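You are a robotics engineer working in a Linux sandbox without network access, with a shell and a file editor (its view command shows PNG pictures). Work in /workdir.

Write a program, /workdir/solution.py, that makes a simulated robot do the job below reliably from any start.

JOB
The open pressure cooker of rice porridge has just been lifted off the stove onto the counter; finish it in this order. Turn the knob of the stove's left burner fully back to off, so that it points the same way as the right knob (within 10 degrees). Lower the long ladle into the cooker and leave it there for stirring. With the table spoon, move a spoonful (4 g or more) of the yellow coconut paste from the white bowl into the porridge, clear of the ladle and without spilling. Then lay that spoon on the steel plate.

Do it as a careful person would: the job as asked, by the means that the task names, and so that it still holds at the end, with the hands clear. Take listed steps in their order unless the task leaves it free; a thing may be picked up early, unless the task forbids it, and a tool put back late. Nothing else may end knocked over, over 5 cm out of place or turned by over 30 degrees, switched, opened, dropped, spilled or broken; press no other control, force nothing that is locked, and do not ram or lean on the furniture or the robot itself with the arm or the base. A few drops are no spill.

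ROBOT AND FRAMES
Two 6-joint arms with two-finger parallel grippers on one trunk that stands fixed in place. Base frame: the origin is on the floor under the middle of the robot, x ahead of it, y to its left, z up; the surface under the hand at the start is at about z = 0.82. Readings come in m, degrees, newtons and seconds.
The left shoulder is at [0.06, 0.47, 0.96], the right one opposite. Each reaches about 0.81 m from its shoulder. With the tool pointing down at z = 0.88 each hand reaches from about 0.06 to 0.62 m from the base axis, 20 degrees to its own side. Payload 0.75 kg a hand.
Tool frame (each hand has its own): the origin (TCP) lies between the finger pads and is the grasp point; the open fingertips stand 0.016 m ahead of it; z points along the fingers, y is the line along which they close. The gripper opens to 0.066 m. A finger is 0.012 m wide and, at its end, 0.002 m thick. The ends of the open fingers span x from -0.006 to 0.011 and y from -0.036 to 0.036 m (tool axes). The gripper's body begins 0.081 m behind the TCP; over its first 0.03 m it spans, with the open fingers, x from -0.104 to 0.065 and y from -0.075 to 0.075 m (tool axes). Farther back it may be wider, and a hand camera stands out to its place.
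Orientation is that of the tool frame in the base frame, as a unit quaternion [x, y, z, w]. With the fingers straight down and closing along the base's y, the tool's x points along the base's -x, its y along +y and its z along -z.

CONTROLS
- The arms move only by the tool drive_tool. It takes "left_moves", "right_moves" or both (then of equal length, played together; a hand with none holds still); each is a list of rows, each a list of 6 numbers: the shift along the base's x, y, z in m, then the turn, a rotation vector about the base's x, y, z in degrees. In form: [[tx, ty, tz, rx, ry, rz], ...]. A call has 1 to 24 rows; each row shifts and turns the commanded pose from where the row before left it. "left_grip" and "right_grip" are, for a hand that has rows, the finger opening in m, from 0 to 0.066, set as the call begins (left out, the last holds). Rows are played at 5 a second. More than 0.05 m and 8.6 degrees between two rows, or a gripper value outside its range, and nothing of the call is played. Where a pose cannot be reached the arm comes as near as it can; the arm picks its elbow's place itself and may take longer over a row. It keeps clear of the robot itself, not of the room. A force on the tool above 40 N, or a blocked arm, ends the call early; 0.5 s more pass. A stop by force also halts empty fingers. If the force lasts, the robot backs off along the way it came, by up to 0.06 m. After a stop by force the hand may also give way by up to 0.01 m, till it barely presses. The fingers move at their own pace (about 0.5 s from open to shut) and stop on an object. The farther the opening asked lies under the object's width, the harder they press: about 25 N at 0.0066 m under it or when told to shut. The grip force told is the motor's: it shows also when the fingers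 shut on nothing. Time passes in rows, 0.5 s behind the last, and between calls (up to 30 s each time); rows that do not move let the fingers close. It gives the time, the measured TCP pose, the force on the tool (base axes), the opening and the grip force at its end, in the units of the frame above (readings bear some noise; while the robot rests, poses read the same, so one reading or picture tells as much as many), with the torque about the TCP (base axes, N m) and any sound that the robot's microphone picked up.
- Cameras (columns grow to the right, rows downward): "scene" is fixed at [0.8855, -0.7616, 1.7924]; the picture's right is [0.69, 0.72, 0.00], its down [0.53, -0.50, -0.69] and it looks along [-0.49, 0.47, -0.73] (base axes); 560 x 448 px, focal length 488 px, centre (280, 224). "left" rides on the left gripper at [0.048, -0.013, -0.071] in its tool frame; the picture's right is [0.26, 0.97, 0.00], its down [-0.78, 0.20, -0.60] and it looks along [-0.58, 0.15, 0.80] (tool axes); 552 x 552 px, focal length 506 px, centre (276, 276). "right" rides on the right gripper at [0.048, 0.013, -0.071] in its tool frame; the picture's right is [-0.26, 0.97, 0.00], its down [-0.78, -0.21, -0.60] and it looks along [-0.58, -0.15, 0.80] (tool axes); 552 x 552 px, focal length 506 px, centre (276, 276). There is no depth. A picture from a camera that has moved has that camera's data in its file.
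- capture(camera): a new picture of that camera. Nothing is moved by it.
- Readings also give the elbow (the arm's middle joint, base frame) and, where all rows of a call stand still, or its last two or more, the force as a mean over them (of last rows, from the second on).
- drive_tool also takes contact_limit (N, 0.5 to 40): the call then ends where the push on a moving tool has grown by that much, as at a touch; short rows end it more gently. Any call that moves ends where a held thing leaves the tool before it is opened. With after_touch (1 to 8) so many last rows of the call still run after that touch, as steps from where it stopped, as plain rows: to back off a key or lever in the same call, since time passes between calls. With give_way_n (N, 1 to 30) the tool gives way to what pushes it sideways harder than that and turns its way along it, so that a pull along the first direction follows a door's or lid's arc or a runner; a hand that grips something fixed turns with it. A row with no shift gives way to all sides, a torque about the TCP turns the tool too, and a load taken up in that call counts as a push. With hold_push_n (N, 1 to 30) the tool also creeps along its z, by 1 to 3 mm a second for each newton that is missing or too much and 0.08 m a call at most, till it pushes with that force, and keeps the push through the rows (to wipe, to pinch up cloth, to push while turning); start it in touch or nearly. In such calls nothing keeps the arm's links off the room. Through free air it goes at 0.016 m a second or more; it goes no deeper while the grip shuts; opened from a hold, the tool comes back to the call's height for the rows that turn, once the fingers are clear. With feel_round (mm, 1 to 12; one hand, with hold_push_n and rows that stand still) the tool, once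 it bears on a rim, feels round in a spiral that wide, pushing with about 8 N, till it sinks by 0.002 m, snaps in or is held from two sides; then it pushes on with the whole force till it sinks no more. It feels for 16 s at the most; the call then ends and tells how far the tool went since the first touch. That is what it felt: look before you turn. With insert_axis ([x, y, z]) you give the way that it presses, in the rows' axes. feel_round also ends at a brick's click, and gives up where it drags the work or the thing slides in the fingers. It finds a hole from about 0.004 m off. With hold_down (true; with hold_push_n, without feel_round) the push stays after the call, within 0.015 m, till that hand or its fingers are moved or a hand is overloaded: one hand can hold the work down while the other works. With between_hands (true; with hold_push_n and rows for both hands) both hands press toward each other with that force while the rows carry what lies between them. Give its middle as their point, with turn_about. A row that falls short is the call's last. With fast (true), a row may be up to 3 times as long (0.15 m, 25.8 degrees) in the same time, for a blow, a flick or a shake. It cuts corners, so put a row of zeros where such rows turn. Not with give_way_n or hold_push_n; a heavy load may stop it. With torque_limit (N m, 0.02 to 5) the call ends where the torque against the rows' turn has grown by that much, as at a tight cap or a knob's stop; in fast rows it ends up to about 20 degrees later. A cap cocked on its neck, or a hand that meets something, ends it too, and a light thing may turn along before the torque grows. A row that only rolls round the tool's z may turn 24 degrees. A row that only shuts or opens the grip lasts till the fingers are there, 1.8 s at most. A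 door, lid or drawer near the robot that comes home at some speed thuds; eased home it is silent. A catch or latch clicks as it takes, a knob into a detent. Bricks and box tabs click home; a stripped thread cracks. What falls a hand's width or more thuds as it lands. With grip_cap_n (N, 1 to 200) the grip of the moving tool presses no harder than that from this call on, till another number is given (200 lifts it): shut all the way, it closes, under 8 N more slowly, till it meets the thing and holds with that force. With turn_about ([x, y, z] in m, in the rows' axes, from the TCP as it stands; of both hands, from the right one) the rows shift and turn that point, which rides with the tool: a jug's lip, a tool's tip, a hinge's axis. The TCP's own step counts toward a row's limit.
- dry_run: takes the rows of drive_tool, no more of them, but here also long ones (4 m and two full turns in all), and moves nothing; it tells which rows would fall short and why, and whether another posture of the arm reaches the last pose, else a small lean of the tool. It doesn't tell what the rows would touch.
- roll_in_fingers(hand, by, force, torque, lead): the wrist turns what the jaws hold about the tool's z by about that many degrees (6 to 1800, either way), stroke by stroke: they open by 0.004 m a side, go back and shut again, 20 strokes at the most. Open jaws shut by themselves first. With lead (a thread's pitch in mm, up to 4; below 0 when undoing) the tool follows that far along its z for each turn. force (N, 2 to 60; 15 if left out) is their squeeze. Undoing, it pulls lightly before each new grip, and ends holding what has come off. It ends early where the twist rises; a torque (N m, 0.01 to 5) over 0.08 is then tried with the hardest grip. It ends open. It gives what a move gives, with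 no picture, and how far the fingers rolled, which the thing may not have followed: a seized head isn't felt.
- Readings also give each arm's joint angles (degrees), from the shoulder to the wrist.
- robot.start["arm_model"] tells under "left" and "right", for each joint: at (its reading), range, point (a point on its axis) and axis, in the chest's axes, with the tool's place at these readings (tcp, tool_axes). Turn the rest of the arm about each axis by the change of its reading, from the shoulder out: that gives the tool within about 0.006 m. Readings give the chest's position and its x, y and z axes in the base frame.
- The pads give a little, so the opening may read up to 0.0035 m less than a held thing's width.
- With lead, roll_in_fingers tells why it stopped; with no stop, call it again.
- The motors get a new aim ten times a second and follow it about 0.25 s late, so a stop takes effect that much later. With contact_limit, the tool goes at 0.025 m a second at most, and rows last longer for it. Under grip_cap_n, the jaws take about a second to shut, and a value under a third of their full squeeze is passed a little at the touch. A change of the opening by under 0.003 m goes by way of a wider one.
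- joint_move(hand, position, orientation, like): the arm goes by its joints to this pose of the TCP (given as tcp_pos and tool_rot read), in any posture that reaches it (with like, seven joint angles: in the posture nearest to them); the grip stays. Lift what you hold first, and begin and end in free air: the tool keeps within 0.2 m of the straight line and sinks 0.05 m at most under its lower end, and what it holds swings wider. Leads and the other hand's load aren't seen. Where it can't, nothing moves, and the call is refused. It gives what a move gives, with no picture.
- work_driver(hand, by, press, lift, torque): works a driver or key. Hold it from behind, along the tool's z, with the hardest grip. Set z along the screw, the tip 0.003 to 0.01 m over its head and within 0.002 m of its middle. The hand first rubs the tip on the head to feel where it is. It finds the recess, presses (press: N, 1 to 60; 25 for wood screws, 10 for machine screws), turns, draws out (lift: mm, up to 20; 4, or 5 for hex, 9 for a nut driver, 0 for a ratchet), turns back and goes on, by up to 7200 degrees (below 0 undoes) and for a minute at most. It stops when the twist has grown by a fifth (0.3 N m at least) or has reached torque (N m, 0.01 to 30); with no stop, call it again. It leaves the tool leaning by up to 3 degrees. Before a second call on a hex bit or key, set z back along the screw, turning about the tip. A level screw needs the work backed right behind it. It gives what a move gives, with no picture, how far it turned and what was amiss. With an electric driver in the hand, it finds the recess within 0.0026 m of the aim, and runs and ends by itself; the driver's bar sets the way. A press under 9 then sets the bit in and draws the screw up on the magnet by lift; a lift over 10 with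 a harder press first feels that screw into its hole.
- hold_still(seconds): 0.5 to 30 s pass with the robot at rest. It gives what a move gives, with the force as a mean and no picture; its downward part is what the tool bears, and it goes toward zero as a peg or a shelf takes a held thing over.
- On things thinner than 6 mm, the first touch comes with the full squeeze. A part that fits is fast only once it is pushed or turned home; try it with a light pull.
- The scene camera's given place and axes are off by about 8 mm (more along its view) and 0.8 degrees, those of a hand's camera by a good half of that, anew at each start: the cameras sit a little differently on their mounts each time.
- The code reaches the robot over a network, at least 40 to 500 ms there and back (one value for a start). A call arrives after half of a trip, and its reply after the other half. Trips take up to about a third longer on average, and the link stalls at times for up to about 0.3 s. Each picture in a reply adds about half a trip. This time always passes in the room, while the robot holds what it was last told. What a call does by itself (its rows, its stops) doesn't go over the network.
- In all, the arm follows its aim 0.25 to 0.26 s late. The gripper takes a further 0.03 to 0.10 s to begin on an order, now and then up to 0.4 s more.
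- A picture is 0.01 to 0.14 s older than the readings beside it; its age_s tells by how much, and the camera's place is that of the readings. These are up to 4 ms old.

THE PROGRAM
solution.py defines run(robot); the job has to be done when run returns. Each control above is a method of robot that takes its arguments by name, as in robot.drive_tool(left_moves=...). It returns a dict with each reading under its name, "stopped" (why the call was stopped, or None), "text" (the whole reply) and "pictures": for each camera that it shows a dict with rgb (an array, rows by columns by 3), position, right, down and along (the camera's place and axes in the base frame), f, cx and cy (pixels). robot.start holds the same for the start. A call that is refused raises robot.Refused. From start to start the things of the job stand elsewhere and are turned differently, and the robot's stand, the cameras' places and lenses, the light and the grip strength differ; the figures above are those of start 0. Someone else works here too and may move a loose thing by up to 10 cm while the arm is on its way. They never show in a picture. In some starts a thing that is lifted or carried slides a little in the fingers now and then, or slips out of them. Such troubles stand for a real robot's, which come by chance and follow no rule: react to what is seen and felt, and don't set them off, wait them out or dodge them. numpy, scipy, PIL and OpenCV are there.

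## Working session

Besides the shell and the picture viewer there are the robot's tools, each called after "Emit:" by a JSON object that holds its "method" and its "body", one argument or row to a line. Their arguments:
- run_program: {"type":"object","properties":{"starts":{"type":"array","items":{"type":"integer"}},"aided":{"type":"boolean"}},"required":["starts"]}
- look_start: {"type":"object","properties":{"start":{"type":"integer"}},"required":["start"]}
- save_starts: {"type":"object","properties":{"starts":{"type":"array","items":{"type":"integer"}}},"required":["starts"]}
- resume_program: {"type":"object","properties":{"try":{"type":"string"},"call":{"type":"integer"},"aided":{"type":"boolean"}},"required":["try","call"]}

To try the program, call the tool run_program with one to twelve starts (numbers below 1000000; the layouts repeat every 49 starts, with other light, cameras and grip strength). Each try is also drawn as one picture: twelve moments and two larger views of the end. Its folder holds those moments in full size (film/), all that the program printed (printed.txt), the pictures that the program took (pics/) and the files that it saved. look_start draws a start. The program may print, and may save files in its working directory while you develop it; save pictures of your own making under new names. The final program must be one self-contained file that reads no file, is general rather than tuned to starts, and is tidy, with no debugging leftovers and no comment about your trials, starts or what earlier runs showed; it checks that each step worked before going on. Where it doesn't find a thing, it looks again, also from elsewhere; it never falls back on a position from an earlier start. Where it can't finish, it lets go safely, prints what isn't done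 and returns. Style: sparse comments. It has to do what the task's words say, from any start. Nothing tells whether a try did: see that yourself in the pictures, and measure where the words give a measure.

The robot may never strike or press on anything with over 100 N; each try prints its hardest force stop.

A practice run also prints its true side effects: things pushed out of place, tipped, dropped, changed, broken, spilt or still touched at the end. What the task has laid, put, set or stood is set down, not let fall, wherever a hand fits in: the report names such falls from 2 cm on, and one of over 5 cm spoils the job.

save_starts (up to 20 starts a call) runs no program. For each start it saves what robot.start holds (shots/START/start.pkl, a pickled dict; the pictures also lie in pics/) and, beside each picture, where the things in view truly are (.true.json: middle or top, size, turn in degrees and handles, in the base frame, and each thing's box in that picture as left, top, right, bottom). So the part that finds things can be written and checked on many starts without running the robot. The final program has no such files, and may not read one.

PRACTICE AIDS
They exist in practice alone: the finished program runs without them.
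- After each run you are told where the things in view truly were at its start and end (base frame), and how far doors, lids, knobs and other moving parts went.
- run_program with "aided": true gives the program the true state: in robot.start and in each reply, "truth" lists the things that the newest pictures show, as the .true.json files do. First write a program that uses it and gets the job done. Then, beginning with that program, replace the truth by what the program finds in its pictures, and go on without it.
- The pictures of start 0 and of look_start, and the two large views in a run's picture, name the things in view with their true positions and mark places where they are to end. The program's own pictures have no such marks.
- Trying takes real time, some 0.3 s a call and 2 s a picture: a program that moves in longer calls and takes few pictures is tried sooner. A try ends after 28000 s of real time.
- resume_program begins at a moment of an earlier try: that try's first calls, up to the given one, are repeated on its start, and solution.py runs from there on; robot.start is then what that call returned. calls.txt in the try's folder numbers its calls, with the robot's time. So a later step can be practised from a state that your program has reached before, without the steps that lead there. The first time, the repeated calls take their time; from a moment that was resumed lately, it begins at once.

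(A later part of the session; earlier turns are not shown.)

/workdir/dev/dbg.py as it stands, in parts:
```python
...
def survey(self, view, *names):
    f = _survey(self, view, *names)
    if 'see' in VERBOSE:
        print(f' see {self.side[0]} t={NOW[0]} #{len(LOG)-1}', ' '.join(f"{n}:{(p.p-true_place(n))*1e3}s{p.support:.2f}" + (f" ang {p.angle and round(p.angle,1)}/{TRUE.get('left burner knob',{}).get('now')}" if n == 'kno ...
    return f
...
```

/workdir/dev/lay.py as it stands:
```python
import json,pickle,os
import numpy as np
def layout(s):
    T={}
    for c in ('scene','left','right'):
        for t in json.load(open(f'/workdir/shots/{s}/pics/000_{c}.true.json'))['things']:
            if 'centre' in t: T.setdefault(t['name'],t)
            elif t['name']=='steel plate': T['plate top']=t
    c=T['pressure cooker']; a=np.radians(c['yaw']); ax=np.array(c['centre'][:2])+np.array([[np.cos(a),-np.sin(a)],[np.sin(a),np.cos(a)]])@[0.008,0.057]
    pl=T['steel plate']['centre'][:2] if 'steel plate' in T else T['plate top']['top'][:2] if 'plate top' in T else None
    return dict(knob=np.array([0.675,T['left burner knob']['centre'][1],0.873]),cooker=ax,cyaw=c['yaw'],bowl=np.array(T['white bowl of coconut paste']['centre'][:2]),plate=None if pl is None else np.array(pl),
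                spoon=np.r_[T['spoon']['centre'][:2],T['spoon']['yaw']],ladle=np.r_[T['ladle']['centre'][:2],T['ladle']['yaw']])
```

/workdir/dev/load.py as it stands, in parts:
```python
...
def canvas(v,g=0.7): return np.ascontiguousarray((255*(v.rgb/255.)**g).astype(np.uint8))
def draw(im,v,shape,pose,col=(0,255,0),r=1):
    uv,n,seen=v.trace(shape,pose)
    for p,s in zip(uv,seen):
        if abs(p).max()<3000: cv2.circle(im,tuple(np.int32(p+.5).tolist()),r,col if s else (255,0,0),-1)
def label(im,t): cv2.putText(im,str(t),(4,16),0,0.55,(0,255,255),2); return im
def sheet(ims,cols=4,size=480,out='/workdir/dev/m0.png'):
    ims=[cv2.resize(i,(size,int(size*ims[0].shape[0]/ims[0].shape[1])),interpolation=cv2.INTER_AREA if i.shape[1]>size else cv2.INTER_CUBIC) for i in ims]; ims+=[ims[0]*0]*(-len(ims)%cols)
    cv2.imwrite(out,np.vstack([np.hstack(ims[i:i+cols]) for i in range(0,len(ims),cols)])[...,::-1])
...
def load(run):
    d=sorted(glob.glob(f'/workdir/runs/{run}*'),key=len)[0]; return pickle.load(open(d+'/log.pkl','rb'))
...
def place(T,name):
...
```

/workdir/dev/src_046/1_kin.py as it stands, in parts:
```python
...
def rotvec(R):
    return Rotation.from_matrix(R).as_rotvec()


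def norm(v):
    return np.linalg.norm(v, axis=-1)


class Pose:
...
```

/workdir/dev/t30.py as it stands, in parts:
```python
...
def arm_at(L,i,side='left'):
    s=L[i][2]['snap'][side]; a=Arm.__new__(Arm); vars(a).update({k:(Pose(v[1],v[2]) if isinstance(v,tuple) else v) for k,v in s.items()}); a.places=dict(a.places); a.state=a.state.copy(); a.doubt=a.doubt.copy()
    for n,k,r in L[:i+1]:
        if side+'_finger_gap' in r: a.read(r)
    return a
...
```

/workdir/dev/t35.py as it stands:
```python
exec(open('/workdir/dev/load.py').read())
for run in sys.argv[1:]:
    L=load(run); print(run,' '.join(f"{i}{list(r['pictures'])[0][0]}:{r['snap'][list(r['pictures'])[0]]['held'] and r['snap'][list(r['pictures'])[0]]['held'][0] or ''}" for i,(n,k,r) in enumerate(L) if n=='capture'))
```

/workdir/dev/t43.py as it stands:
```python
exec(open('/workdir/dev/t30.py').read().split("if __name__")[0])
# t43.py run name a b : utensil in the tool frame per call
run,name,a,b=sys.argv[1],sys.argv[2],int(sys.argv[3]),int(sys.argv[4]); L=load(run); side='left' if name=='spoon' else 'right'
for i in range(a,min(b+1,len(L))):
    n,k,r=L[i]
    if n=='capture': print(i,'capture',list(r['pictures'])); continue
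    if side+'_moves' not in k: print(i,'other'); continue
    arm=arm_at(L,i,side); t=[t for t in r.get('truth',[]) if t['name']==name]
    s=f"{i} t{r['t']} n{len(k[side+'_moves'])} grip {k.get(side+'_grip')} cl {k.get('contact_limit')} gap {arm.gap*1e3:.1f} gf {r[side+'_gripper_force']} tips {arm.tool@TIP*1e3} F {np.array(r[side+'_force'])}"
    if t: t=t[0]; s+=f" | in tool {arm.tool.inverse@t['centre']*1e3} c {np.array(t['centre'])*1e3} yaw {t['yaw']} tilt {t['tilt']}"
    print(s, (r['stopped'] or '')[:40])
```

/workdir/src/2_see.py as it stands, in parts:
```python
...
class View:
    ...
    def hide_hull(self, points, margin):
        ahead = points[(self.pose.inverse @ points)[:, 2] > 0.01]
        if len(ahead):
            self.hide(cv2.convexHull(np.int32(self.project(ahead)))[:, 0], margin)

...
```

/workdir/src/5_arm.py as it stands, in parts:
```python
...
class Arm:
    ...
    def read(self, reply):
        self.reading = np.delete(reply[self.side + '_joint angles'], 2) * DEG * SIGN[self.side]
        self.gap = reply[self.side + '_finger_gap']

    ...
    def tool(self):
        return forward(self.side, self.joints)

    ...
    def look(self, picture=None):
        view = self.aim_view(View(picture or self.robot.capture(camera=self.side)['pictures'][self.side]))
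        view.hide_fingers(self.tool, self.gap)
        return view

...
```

View /workdir/dev/m0.png

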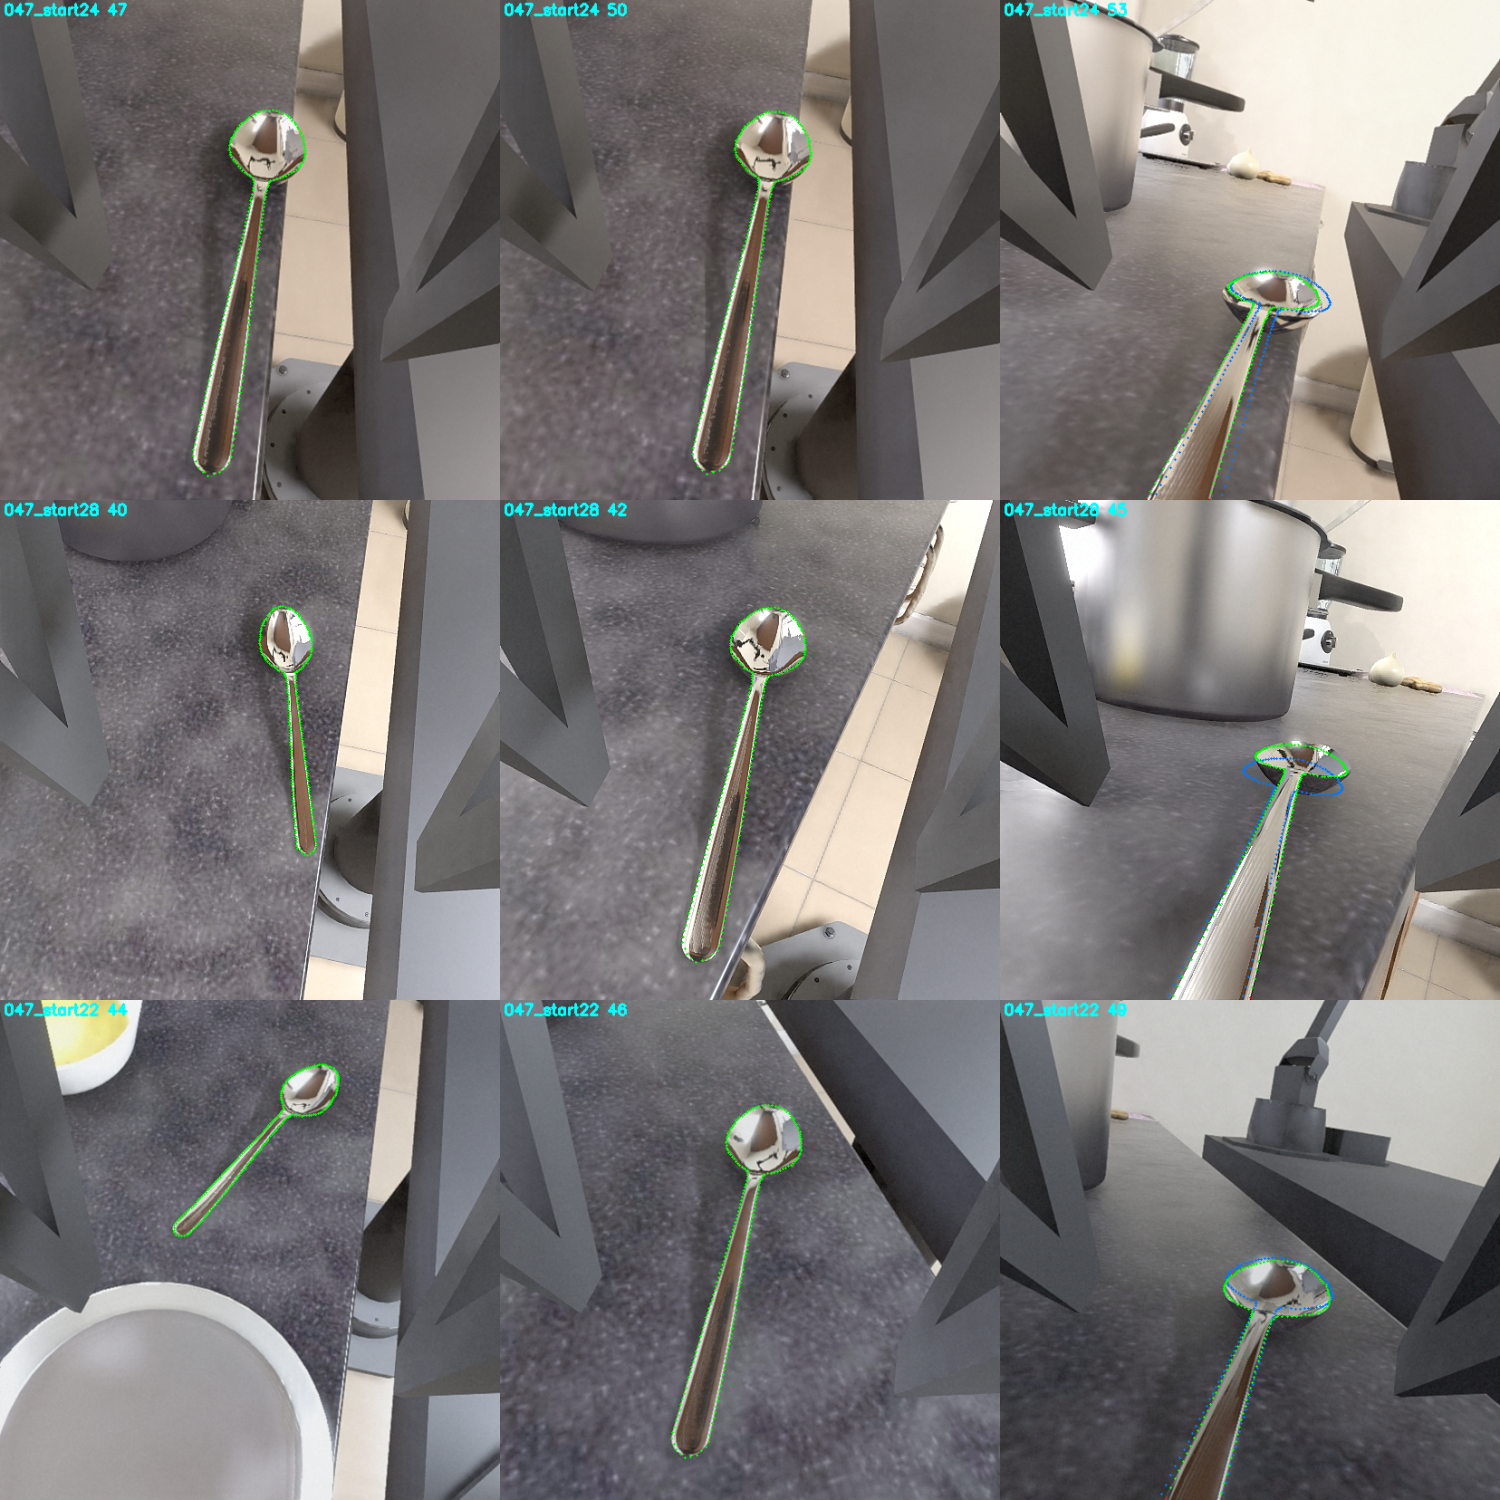

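```bash
cd /workdir/dev; python3 t43.py 047_start21 ladle 14 48; python3 t35.py 047_start21 047_start23 047_start19 | cut -c1-700
```

```text
14 t24.1 n6 grip 0.066 cl None gap 66.0 gf 0.0 tips [ 299.5 -431.4  913.9] F [ 0.8 -0.5  6.5] | in tool [-24.8 -13.9 106.1] c [ 298. -397.  825.] yaw -89.0 tilt 10 
15 capture ['right']
16 t27.0 n5 grip 0.066 cl None gap 66.0 gf 0.0 tips [ 302.3 -377.   913.2] F [ 1.9 -0.8  6.4] | in tool [70.1  5.  76.7] c [ 298. -397.  825.] yaw -89.0 tilt 10 
17 t28.4 n4 grip None cl None gap 66.0 gf 0.0 tips [ 304.1 -377.1  850.4] F [3.1 0.5 6.2] | in tool [33.8  7.  25.2] c [ 298. -397.  825.] yaw -89.0 tilt 10 
18 capture ['right']
19 t29.8 n2 grip 0.04164151781404751 cl None gap 42.1 gf 0.0 tips [ 302.4 -372.7  833. ] F [-2.1 -1.3  5.5] | in tool [27.2  5.8  8.5] c [ 298. -397.  825.] yaw -89.0 tilt 10 
20 t31.3 n5 grip None cl 7 gap 41.6 gf 0.0 tips [ 303.8 -372.8  824.7] F [ 2.6 -0.4  0.1] | in tool [22.   7.3  1.7] c [ 298. -397.  825.] yaw -89.0 tilt 10 stopped in row 4 (right hand): the force
21 t32.8 n3 grip 0 cl None gap 23.9 gf 33.2 tips [ 304.7 -372.9  825.3] F [ 2.  -1.7  0.4] | in tool [22.4  7.   2.3] c [ 299. -397.  825.] yaw -89.0 tilt 10 
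22 t34.2 n4 grip None cl None gap 23.9 gf 33.0 tips [ 302.9 -371.8  877.3] F [ -0.6   1.1 -11.9] | in tool [21.7  6.1  2.7] c [ 298. -395.  877.] yaw -89.0 tilt 10 
23 t37.5 n13 grip None cl None gap 23.9 gf 33.1 tips [ 371.5 -194.  1026.9] F [11.5 10.5  4.2] | in tool [25.4 -3.2  5.2] c [ 358. -215. 1029.] yaw -131.0 tilt 7 
24 capture ['right']
25 t39.2 n4 grip None cl None gap 23.9 gf 33.1 tips [ 289.6 -259.7 1160.7] F [4.1 5.  0.6] | in tool [22.7 -2.2  3.6] c [ 275. -278. 1160.] yaw -135.0 tilt 7 
26 capture ['right']
27 t40.7 n3 grip None cl None gap 23.9 gf 32.6 tips [ 233.  -309.2 1227.4] F [-0.9  1.7 -9.5] | in tool [22.3 -1.5  3.1] c [ 218. -327. 1227.] yaw -135.0 tilt 8 
28 capture ['right']
29 t42.4 n3 grip None cl None gap 23.9 gf 33.5 tips [ 195.8 -410.8 1189.9] F [3.9 1.6 7.5] | in tool [19.3  4.   3.8] c [ 176. -417. 1191.] yaw -150.0 tilt 8 
30 capture ['right']
31 t44.9 n8 grip None cl None gap 23.9 gf 33.4 tips [ 372.9 -230.5 1029.3] F [-10.8  -6.5  -6.5] | in tool [25.6 -1.9  4.4] c [ 358. -251. 1032.] yaw -132.0 tilt 7 
32 capture ['right']
33 t46.8 n5 grip None cl None gap 23.9 gf 33.4 tips [ 280.6 -285.  1160.5] F [4.4 5.3 4. ] | in tool [24.2 -1.6  3.6] c [ 264. -303. 1159.] yaw -138.0 tilt 7 
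34 capture ['right']
35 t48.3 n3 grip None cl None gap 23.9 gf 33.1 tips [ 223.3 -334.6 1228.4] F [  0.5   3.1 -10.1] | in tool [21.8 -1.4  3.7] c [ 208. -351. 1228.] yaw -138.0 tilt 7 
36 capture ['right']
37 t49.6 n2 grip None cl None gap 23.9 gf 33.1 tips [ 197.3 -408.8 1191.1] F [ 3.  -2.1  7.2] | in tool [20.   5.2  4.9] c [ 177. -414. 1191.] yaw -151.0 tilt 8 
38 capture ['right']
39 t52.1 n8 grip None cl None gap 23.9 gf 32.9 tips [ 372.9 -231.8 1028. ] F [-9.2 -6.5 -5. ] | in tool [25.7 -1.7  5.1] c [ 358. -252. 1030.] yaw -132.0 tilt 7 
40 t54.1 n7 grip None cl None gap 23.9 gf 33.0 tips [ 414.  -184.7  962.3] F [-15.  -11.2  12.2] | in tool [25.7 -2.2  8.3] c [ 402. -202.  974.] yaw -132.0 tilt 38 
41 t54.9 n1 grip None cl None gap 23.9 gf 33.3 tips [ 414.  -185.1  961.9] F [-13.3  -9.6  22.4] | in tool [25.4 -1.8  9. ] c [ 402. -202.  973.] yaw -132.0 tilt 39 
42 t56.2 n1 grip None cl None gap 23.9 gf 32.8 tips [ 414.1 -184.6  961.8] F [4.4 4.6 1.9] | in tool [25.4 -2.9  7.9] c [ 403. -202.  974.] yaw -132.0 tilt 39 stopped in row 1 (right hand): the force
43 t57.1 n1 grip None cl None gap 23.9 gf 33.1 tips [ 414.3 -184.8  961.8] F [10.3 10.8 29.7] | in tool [25.2 -2.6  8.9] c [ 403. -202.  973.] yaw -132.0 tilt 39 
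44 t58.5 n10 grip None cl None gap 23.9 gf 32.9 tips [ 414.3 -184.9  961.6] F [ 1.7  2.1 -0.6] | in tool [25.1 -2.6  8.6] c [ 403. -202.  973.] yaw -132.0 tilt 39 stopped in row 4 (right hand): the force
45 t59.9 n3 grip 0.045899999999999996 cl None gap 46.0 gf 0.0 tips [ 412.3 -183.   963.4] F [-9.4 -7.1 -3.7] | in tool [-13.    7.5  48.9] c [ 413. -171.  928.] yaw -135.0 tilt 37 
46 t61.8 n6 grip None cl None gap 46.0 gf 0.1 tips [ 415.2 -179.6 1028.8] F [-19.1 -16.1 -10.4] | in tool [-21.4   8.3 113.9] c [ 413. -171.  928.] yaw -135.0 tilt 37 
47 t64.0 n8 grip 0.066 cl None gap 66.0 gf 0.1 tips [ 297.3 -420.5 1104.9] F [8.4 2.3 8.4] | in tool [-140.7  224.4  205.5] c [ 413. -171.  928.] yaw -135.0 tilt 37 
48 other
047_start21 2l: 4l: 7l: 11r: 13r: 15r: 18r: 24r:l 26r:l 28r:l 30r:l 32r:l 34r:l 36r:l 38r:l 49l: 51l: 53l: 55l: 57l: 60l: 66l:s 72r: 74r: 76l:s 81r: 83l:s 85l:s 87l:s 96l:
047_start23 2l: 4l: 7l: 11r: 13r: 15r: 18r: 26l: 28r: 31r: 33r: 35r: 37r: 40r: 46r:l 48r:l 50r:l 52r:l
047_start19 2l: 4l: 6l: 9l: 13r: 15r: 17r: 20r: 26r:l 28r:l 30r:l 32r:l 40l: 42l: 44l: 46l: 48l: 51l: 57l:s 63r: 65l:s 71r: 73l:s 79r: 81r: 83l:s 88r: 90l:s 92l:s 94l:s 96l:s 104l:
```

View /workdir/runs/047_start21/film.png

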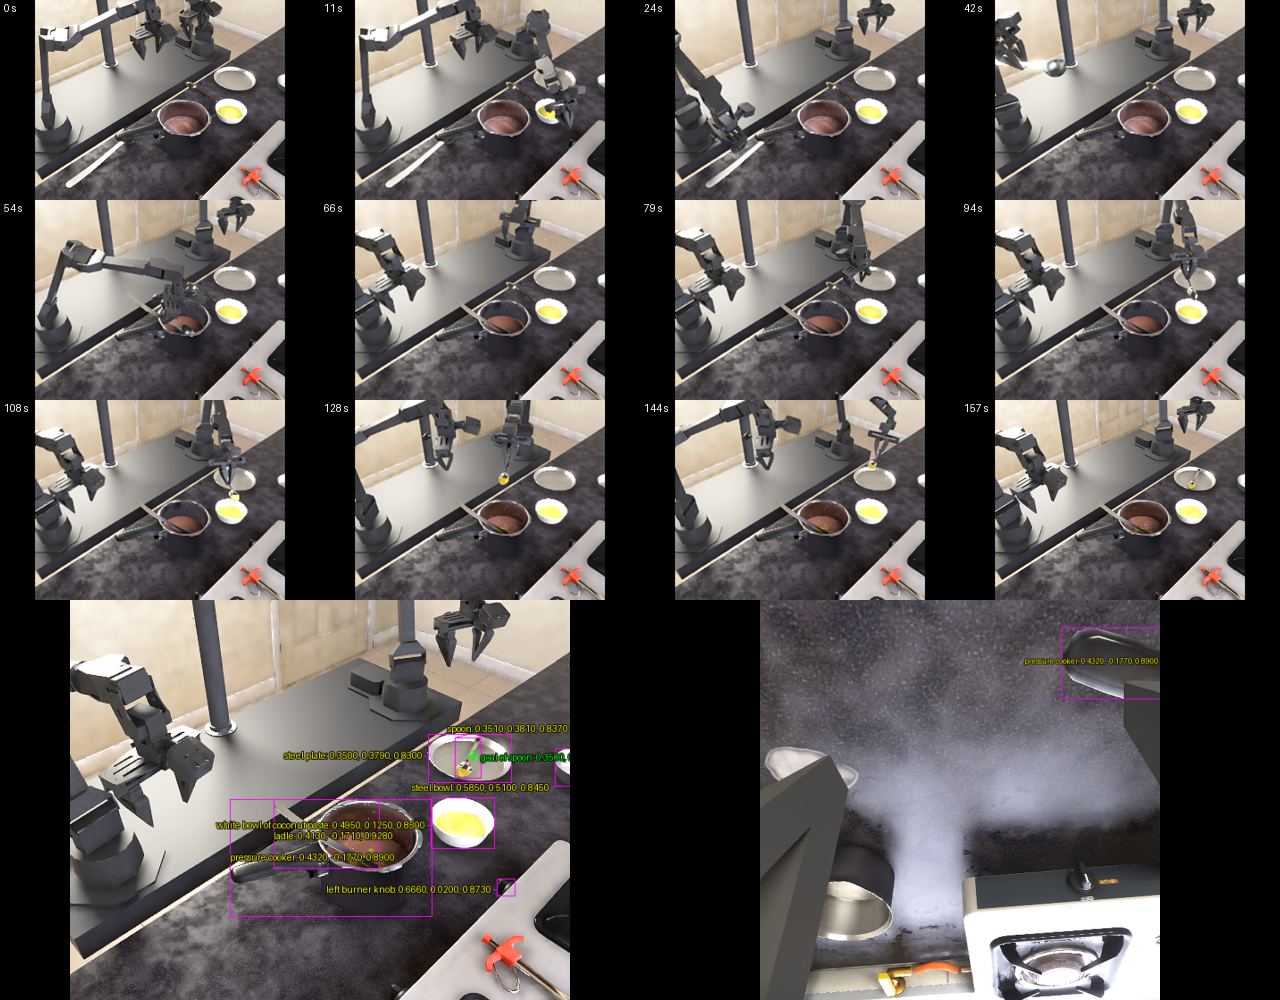

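```bash
cd /workdir/dev; cat > t45.py <<'E'
exec(open('/workdir/dev/t30.py').read().split("if __name__")[0])
# t45.py vessel run:i,j ... : replay rim sightings
ims=[]
for a in sys.argv[1:]:
    name,run,idx=a.split(':'); L=load(run)
    for i in map(int,idx.split(',')):
        side=list(L[i][2]['pictures'])[0]; T={t['name']:t for n,k,r in L[:i+1] for t in r.get('truth',[]) if 'centre' in t}
        arm=arm_at(L,i,side); v=arm.look(L[i][2]['pictures'][side])
        if arm.held: v.hide_hull(arm.tool@arm.in_hand@SHAPES[arm.held].points,8)
        im=canvas(v); im[v.free<.5]//=2; before=arm.places[name]; draw(im,v,SHAPES[name],Pose(before),(0,120,255))
        p=arm.survey(v,name).get(name)
        if p: draw(im,v,SHAPES[name],p)
        print(run,i,'before',(before-place(T,name))*1e3,p and f'seen {(p.p-place(T,name))*1e3} sup {p.support:.2f} share {p.share:.2f} tilt {rotvec(p.R)/DEG}', 'after',(arm.places[name]-place(T,name))*1e3)
        ims.append(label(im[::-1,::-1].copy(),f'{run} {i}'))
sheet(ims,4,400)
E
python3 t45.py cooker:047_start21:24,26,28,30,32,34,36,38 plate:047_start19:90,92,94,96 cooker:047_start19:26,28,30,32
```

```text
047_start21 24 before [6.9 9.2 0. ] None after [6.9 9.2 0. ]
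047_start21 26 before [6.9 9.2 0. ] None after [6.9 9.2 0. ]
047_start21 28 before [6.9 9.2 0. ] None after [6.9 9.2 0. ]
047_start21 30 before [6.9 9.2 0. ] seen [  4.9 -25.9   0.3] sup 0.92 share 0.43 tilt [ 0.2  0.4 -0.1] after [  6.4 -24.5   0. ]
047_start21 32 before [  6.4 -24.5   0. ] None after [  6.4 -24.5   0. ]
047_start21 34 before [  6.4 -24.5   0. ] None after [  6.4 -24.5   0. ]
047_start21 36 before [  6.4 -24.5   0. ] None after [  6.4 -24.5   0. ]
047_start21 38 before [  6.4 -24.5   0. ] seen [  8.  -27.4   0.3] sup 0.90 share 0.42 tilt [-0.   0.2 -0. ] after [  7.9 -25.2   0. ]
047_start19 90 before [ 2.1 -5.8  0. ] None after [ 2.1 -5.8  0. ]
047_start19 92 before [ 2.1 -5.8  0. ] seen [-16.2  13.7  -6.4] sup 0.66 share 0.31 tilt [-1.3  1.5 -0. ] after [-20.2  15.9   0. ]
047_start19 94 before [-20.2  15.9   0. ] None after [-20.2  15.9   0. ]
047_start19 96 before [-20.2  15.9   0. ] seen [-10.3  18.1  -5.5] sup 0.91 share 0.27 tilt [-1.2  1.4 -0. ] after [-13.6  20.1   0. ]
047_start19 26 before [ 2.7 -2.6  0. ] None after [ 2.7 -2.6  0. ]
047_start19 28 before [ 2.7 -2.6  0. ] None after [ 2.7 -2.6  0. ]
047_start19 30 before [ 2.7 -2.6  0. ] None after [ 2.7 -2.6  0. ]
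047_start19 32 before [ 2.7 -2.6  0. ] seen [ 8.4  8.6 -0.6] sup 0.87 share 0.43 tilt [ 0.  -0.  -0.2] after [5.7 0.5 0. ]
```

View /workdir/dev/m0.png

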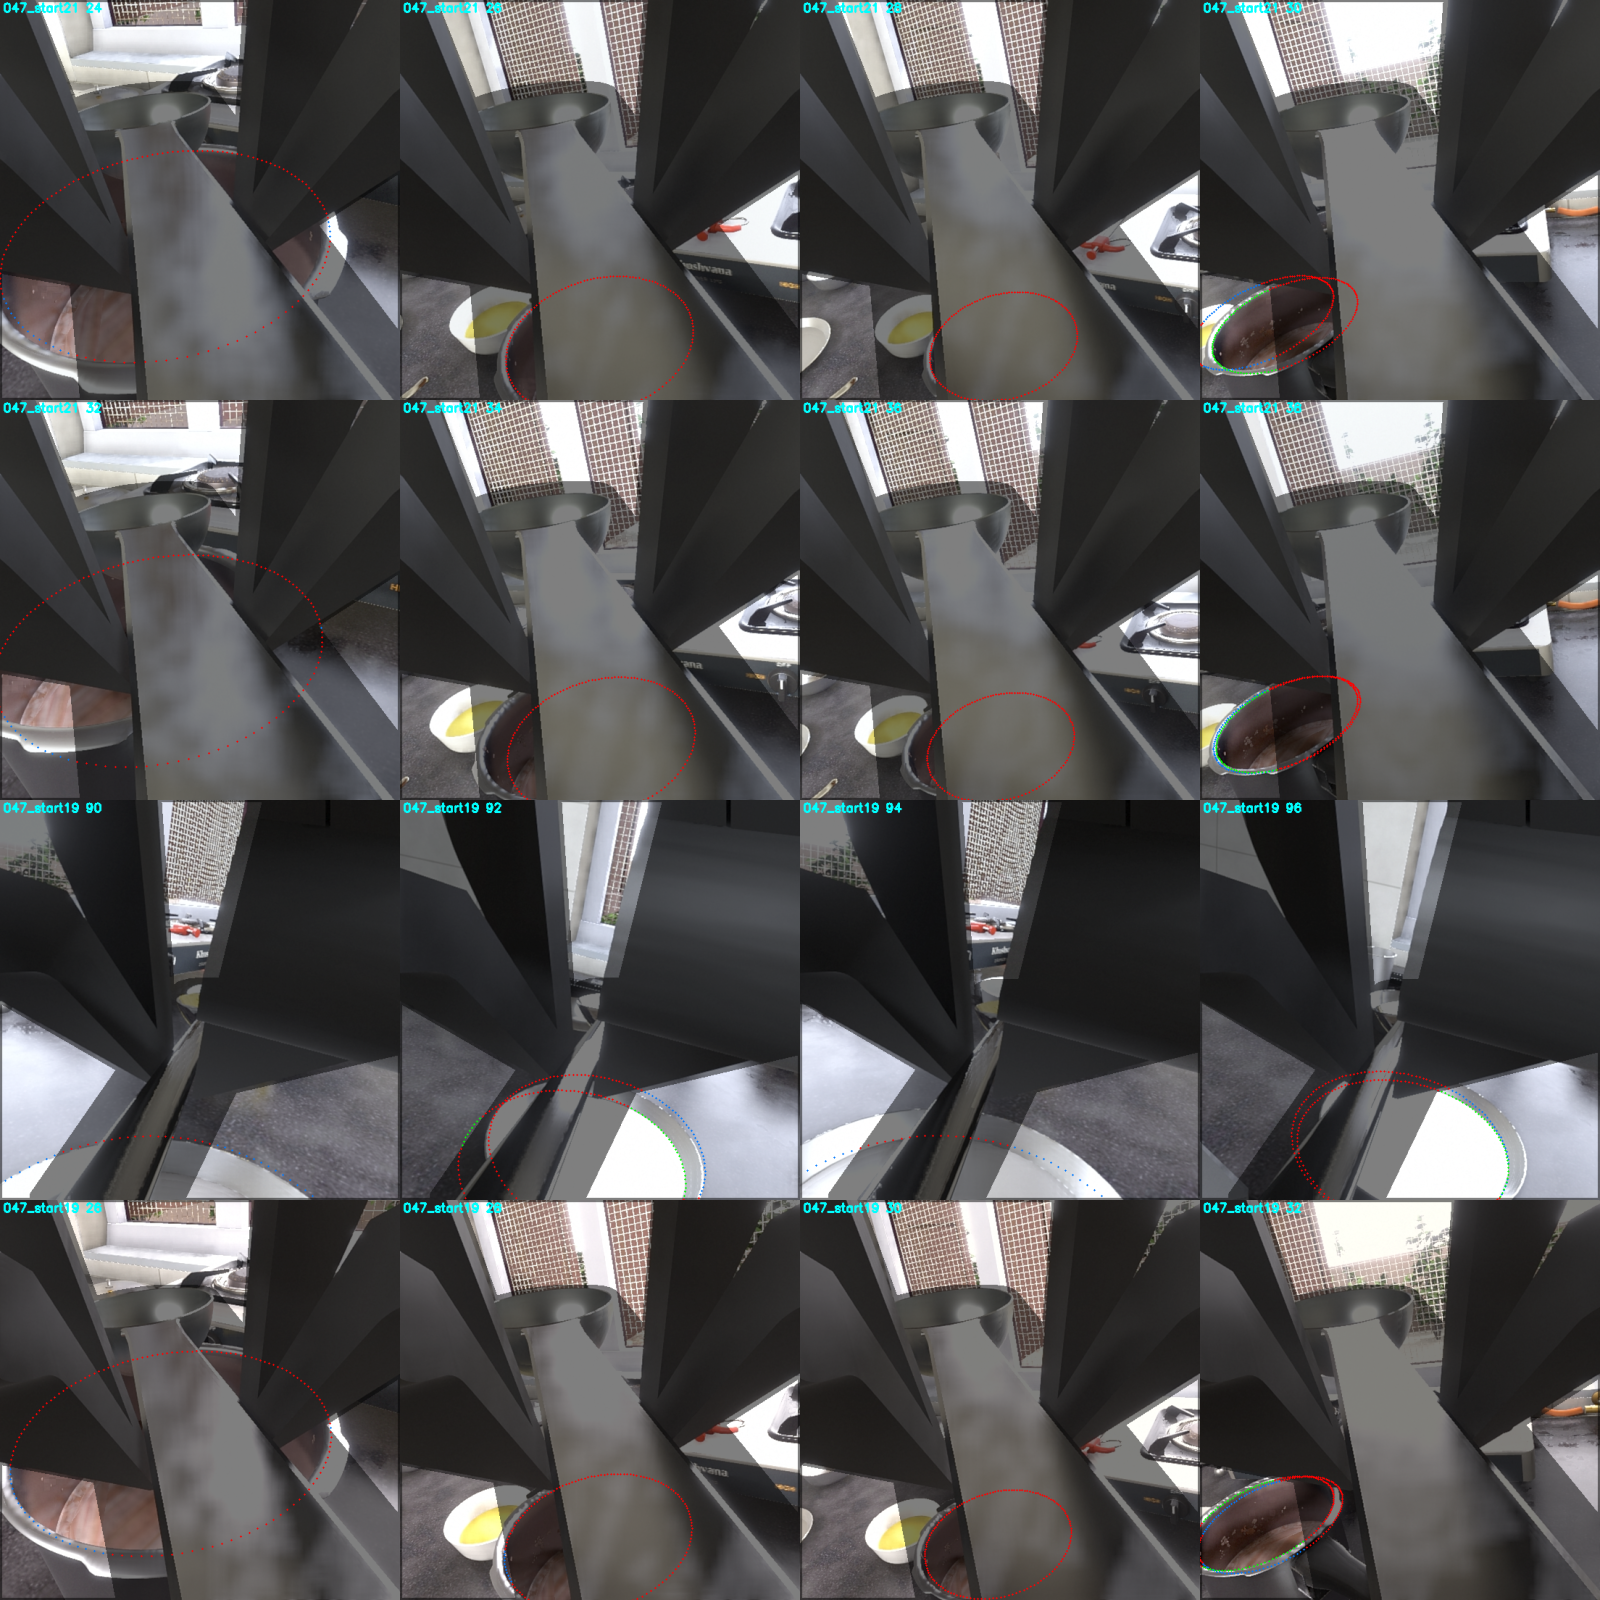

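```bash
cd /workdir/dev; cat > t46.py <<'E'
exec(open('/workdir/dev/load.py').read())
# jumps of things between replies, with distance of the nearest TCP
seen=set()
for d in sorted(glob.glob('/workdir/runs/0*_start*')):
  run=d.split('/')[-1]
  try: L=pickle.load(open(d+'/log.pkl','rb'))
  except Exception: continue
  T={}; tcp={}
  for i,(n,k,r) in enumerate(L):
    was=dict(tcp)
    for s in SIGN:
        if s+'_tcp_pos' in r: tcp[s]=np.array(r[s+'_tcp_pos'])
    for t in r.get('truth',[]):
        if 'centre' not in t: continue
        m=t['name']; c=np.array(t['centre'])
        if m in T and norm(c-T[m][0])>.02 and abs(c[2]-T[m][0][2])<.002 and c[2]<.895 and (m not in('spoon','ladle') or c[2]<.831):
            print(run,i,m,(c-T[m][0])[:2]*1e3,'dyaw',t['yaw']-T[m][1],'since',T[m][2],'t',r.get('t'),'tcp dist',{s:(round(norm(was[s]-T[m][0]),2),round(norm(tcp[s]-T[m][0]),2)) for s in was})
        T[m]=c,t['yaw'],i
E
python3 t46.py; grep -n "def follow" -A22 src_039/*.py src_046/*.py | cut -c1-170 | head -60
```

```text
src_039/7_pick.py:34:    def follow(self, watcher, arm, name, distance=0.33):
src_039/7_pick.py-35-        """Let the watcher look at a vessel; if it has been moved, tell the other arm. Gives whether it has."""
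src_039/7_pick.py-36-        before = watcher.places[name]
src_039/7_pick.py-37-        self.find_vessel(watcher, name, distance)
src_039/7_pick.py-38-        moved = norm(watcher.places[name] - before) > 0.015
src_039/7_pick.py-39-        if moved:
src_039/7_pick.py-40-            arm.assume(name, arm.places[name] + watcher.places[name] - before, 0.01)
src_039/7_pick.py-41-        self.use(arm)
src_039/7_pick.py-42-        return moved
src_039/7_pick.py-43-
src_039/7_pick.py-44-    # ---- taking and putting down
src_039/7_pick.py-45-
src_039/7_pick.py-46-    def best_grasp(self, arm, thing, options):
src_039/7_pick.py-47-        """Of the options (liking, grasp), the best at this place: tool poses from the grasp outward."""
src_039/7_pick.py-48-        tools = [(liking, standing(thing @ hold, thing.p[2])) for liking, hold in options]
src_039/7_pick.py-49-        return arm.best_way([(liking, [tool + out * back for back in (0, 0.025, 0.055, 0.09)])
src_039/7_pick.py-50-                             for liking, tool in tools for out in (UP, -tool.R[:, 2])], gap=0.045)[1]
src_039/7_pick.py-51-
src_039/7_pick.py-52-    def take(self, arm, name, thing, way):
src_039/7_pick.py-53-        """Close in with a look at each stage, pinch the handle and lift. Gives where it lies if that has changed."""
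src_039/7_pick.py-54-        way = [thing.inverse @ tool for tool in way]
src_039/7_pick.py-55-        x = (way[0] @ TIP)[0]
src_039/7_pick.py-56-        half, height = (np.interp(x, PROFILE[name][:, 0], column) for column in PROFILE[name].T[1:])
--
src_046/7_pick.py:34:    def follow(self, watcher, arm, name, distance=0.33):
src_046/7_pick.py-35-        """Let the watcher look at a vessel; if it has been moved, tell the other arm. Gives whether it has."""
src_046/7_pick.py-36-        before = watcher.places[name]
src_046/7_pick.py-37-        self.find_vessel(watcher, name, distance)
src_046/7_pick.py-38-        moved = norm(watcher.places[name] - before) > 0.015
src_046/7_pick.py-39-        if moved:
src_046/7_pick.py-40-            arm.assume(name, arm.places[name] + watcher.places[name] - before, 0.01)
src_046/7_pick.py-41-        self.use(arm)
src_046/7_pick.py-42-        return moved
src_046/7_pick.py-43-
src_046/7_pick.py-44-    # ---- taking and putting down
src_046/7_pick.py-45-
src_046/7_pick.py-46-    def best_grasp(self, arm, thing, options):
src_046/7_pick.py-47-        """Of the options (liking, grasp), the best at this place: tool poses from the grasp outward."""
src_046/7_pick.py-48-        tools = [(liking, standing(thing @ hold, thing.p[2])) for liking, hold in options]
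src_046/7_pick.py-49-        return arm.best_way([(liking, [tool + out * back for back in (0, 0.025, 0.055, 0.09)])
src_046/7_pick.py-50-                             for liking, tool in tools for out in (UP, -tool.R[:, 2])], gap=0.045)[1]
src_046/7_pick.py-51-
src_046/7_pick.py-52-    def take(self, arm, name, thing, way):
src_046/7_pick.py-53-        """Close in with a look at each stage, pinch the handle and lift. Gives where it lies if that has changed."""
src_046/7_pick.py-54-        way = [thing.inverse @ tool for tool in way]
src_046/7_pick.py-55-        x = (way[0] @ TIP)[0]
src_046/7_pick.py-56-        half, height = (np.interp(x, PROFILE[name][:, 0], column) for column in PROFILE[name].T[1:])Traceback (most recent call last):
  File "/workdir/dev/t46.py", line 9, in <module>
    for i,(n,k,r) in enumerate(L):
          ^^^^^^^
ValueError: too many values to unpack (expected 3)
```

```bash
cd /workdir/dev; sed -i 's/^  T={}; tcp={}/  T={}; tcp={}\n  if not isinstance(L,list) or len(L[0])!=3: continue/' t46.py; python3 t46.py
```

```text
Traceback (most recent call last):
  File "/workdir/dev/t46.py", line 14, in <module>
    for t in r.get('truth',[]):
             ^^^^^
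AttributeError: 'str' object has no attribute 'get'
```

```bash
cd /workdir/dev; sed -i 's/len(L\[0\])!=3: continue/len(L[0])!=3 or not all(isinstance(x[2],dict) for x in L): continue/' t46.py; python3 t46.py
```

```text
Traceback (most recent call last):
  File "/workdir/dev/t46.py", line 9, in <module>
    if not isinstance(L,list) or len(L[0])!=3 or not all(isinstance(x[2],dict) for x in L): continue
                                                     ~~~^^^^^^^^^^^^^^^^^^^^^^^^^^^^^^^^^^
  File "/workdir/dev/t46.py", line 9, in <genexpr>
    if not isinstance(L,list) or len(L[0])!=3 or not all(isinstance(x[2],dict) for x in L): continue
                                                                    ~^^^
KeyError: 2
```

```bash
cd /workdir/dev; sed -i 's/not all(isinstance(x\[2\],dict) for x in L)/not all(isinstance(x,tuple) and len(x)==3 and isinstance(x[2],dict) for x in L)/' t46.py; python3 t46.py; ls /workdir/runs | awk -F_ '{print $1}' | uniq -c | tr '\n' ' '
```

```text
      1 003       1 004       3 005       1 006       1 007       1 008       1 009       1 010       3 011       1 012       1 013       5 014       1 015       3 016       4 017       5 018       6 019       4 020       3 021       2 022       3 023       1 024       1 025       1 026       1 027       2 028       4 029       8 030       1 031       1 032       1 033       1 034       1 035       2 036       2 037       2 038       8 039      12 040       4 041       8 042       8 043      10 044      12 045      10 046      10 047       1 048       1 049       1 050       1 051       1 052       1 053       1 054 Traceback (most recent call last):
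  File "/workdir/dev/t46.py", line 19, in <module>
    T[m]=c,t['yaw'],i
           ~^^^^^^^
KeyError: 'yaw'
```

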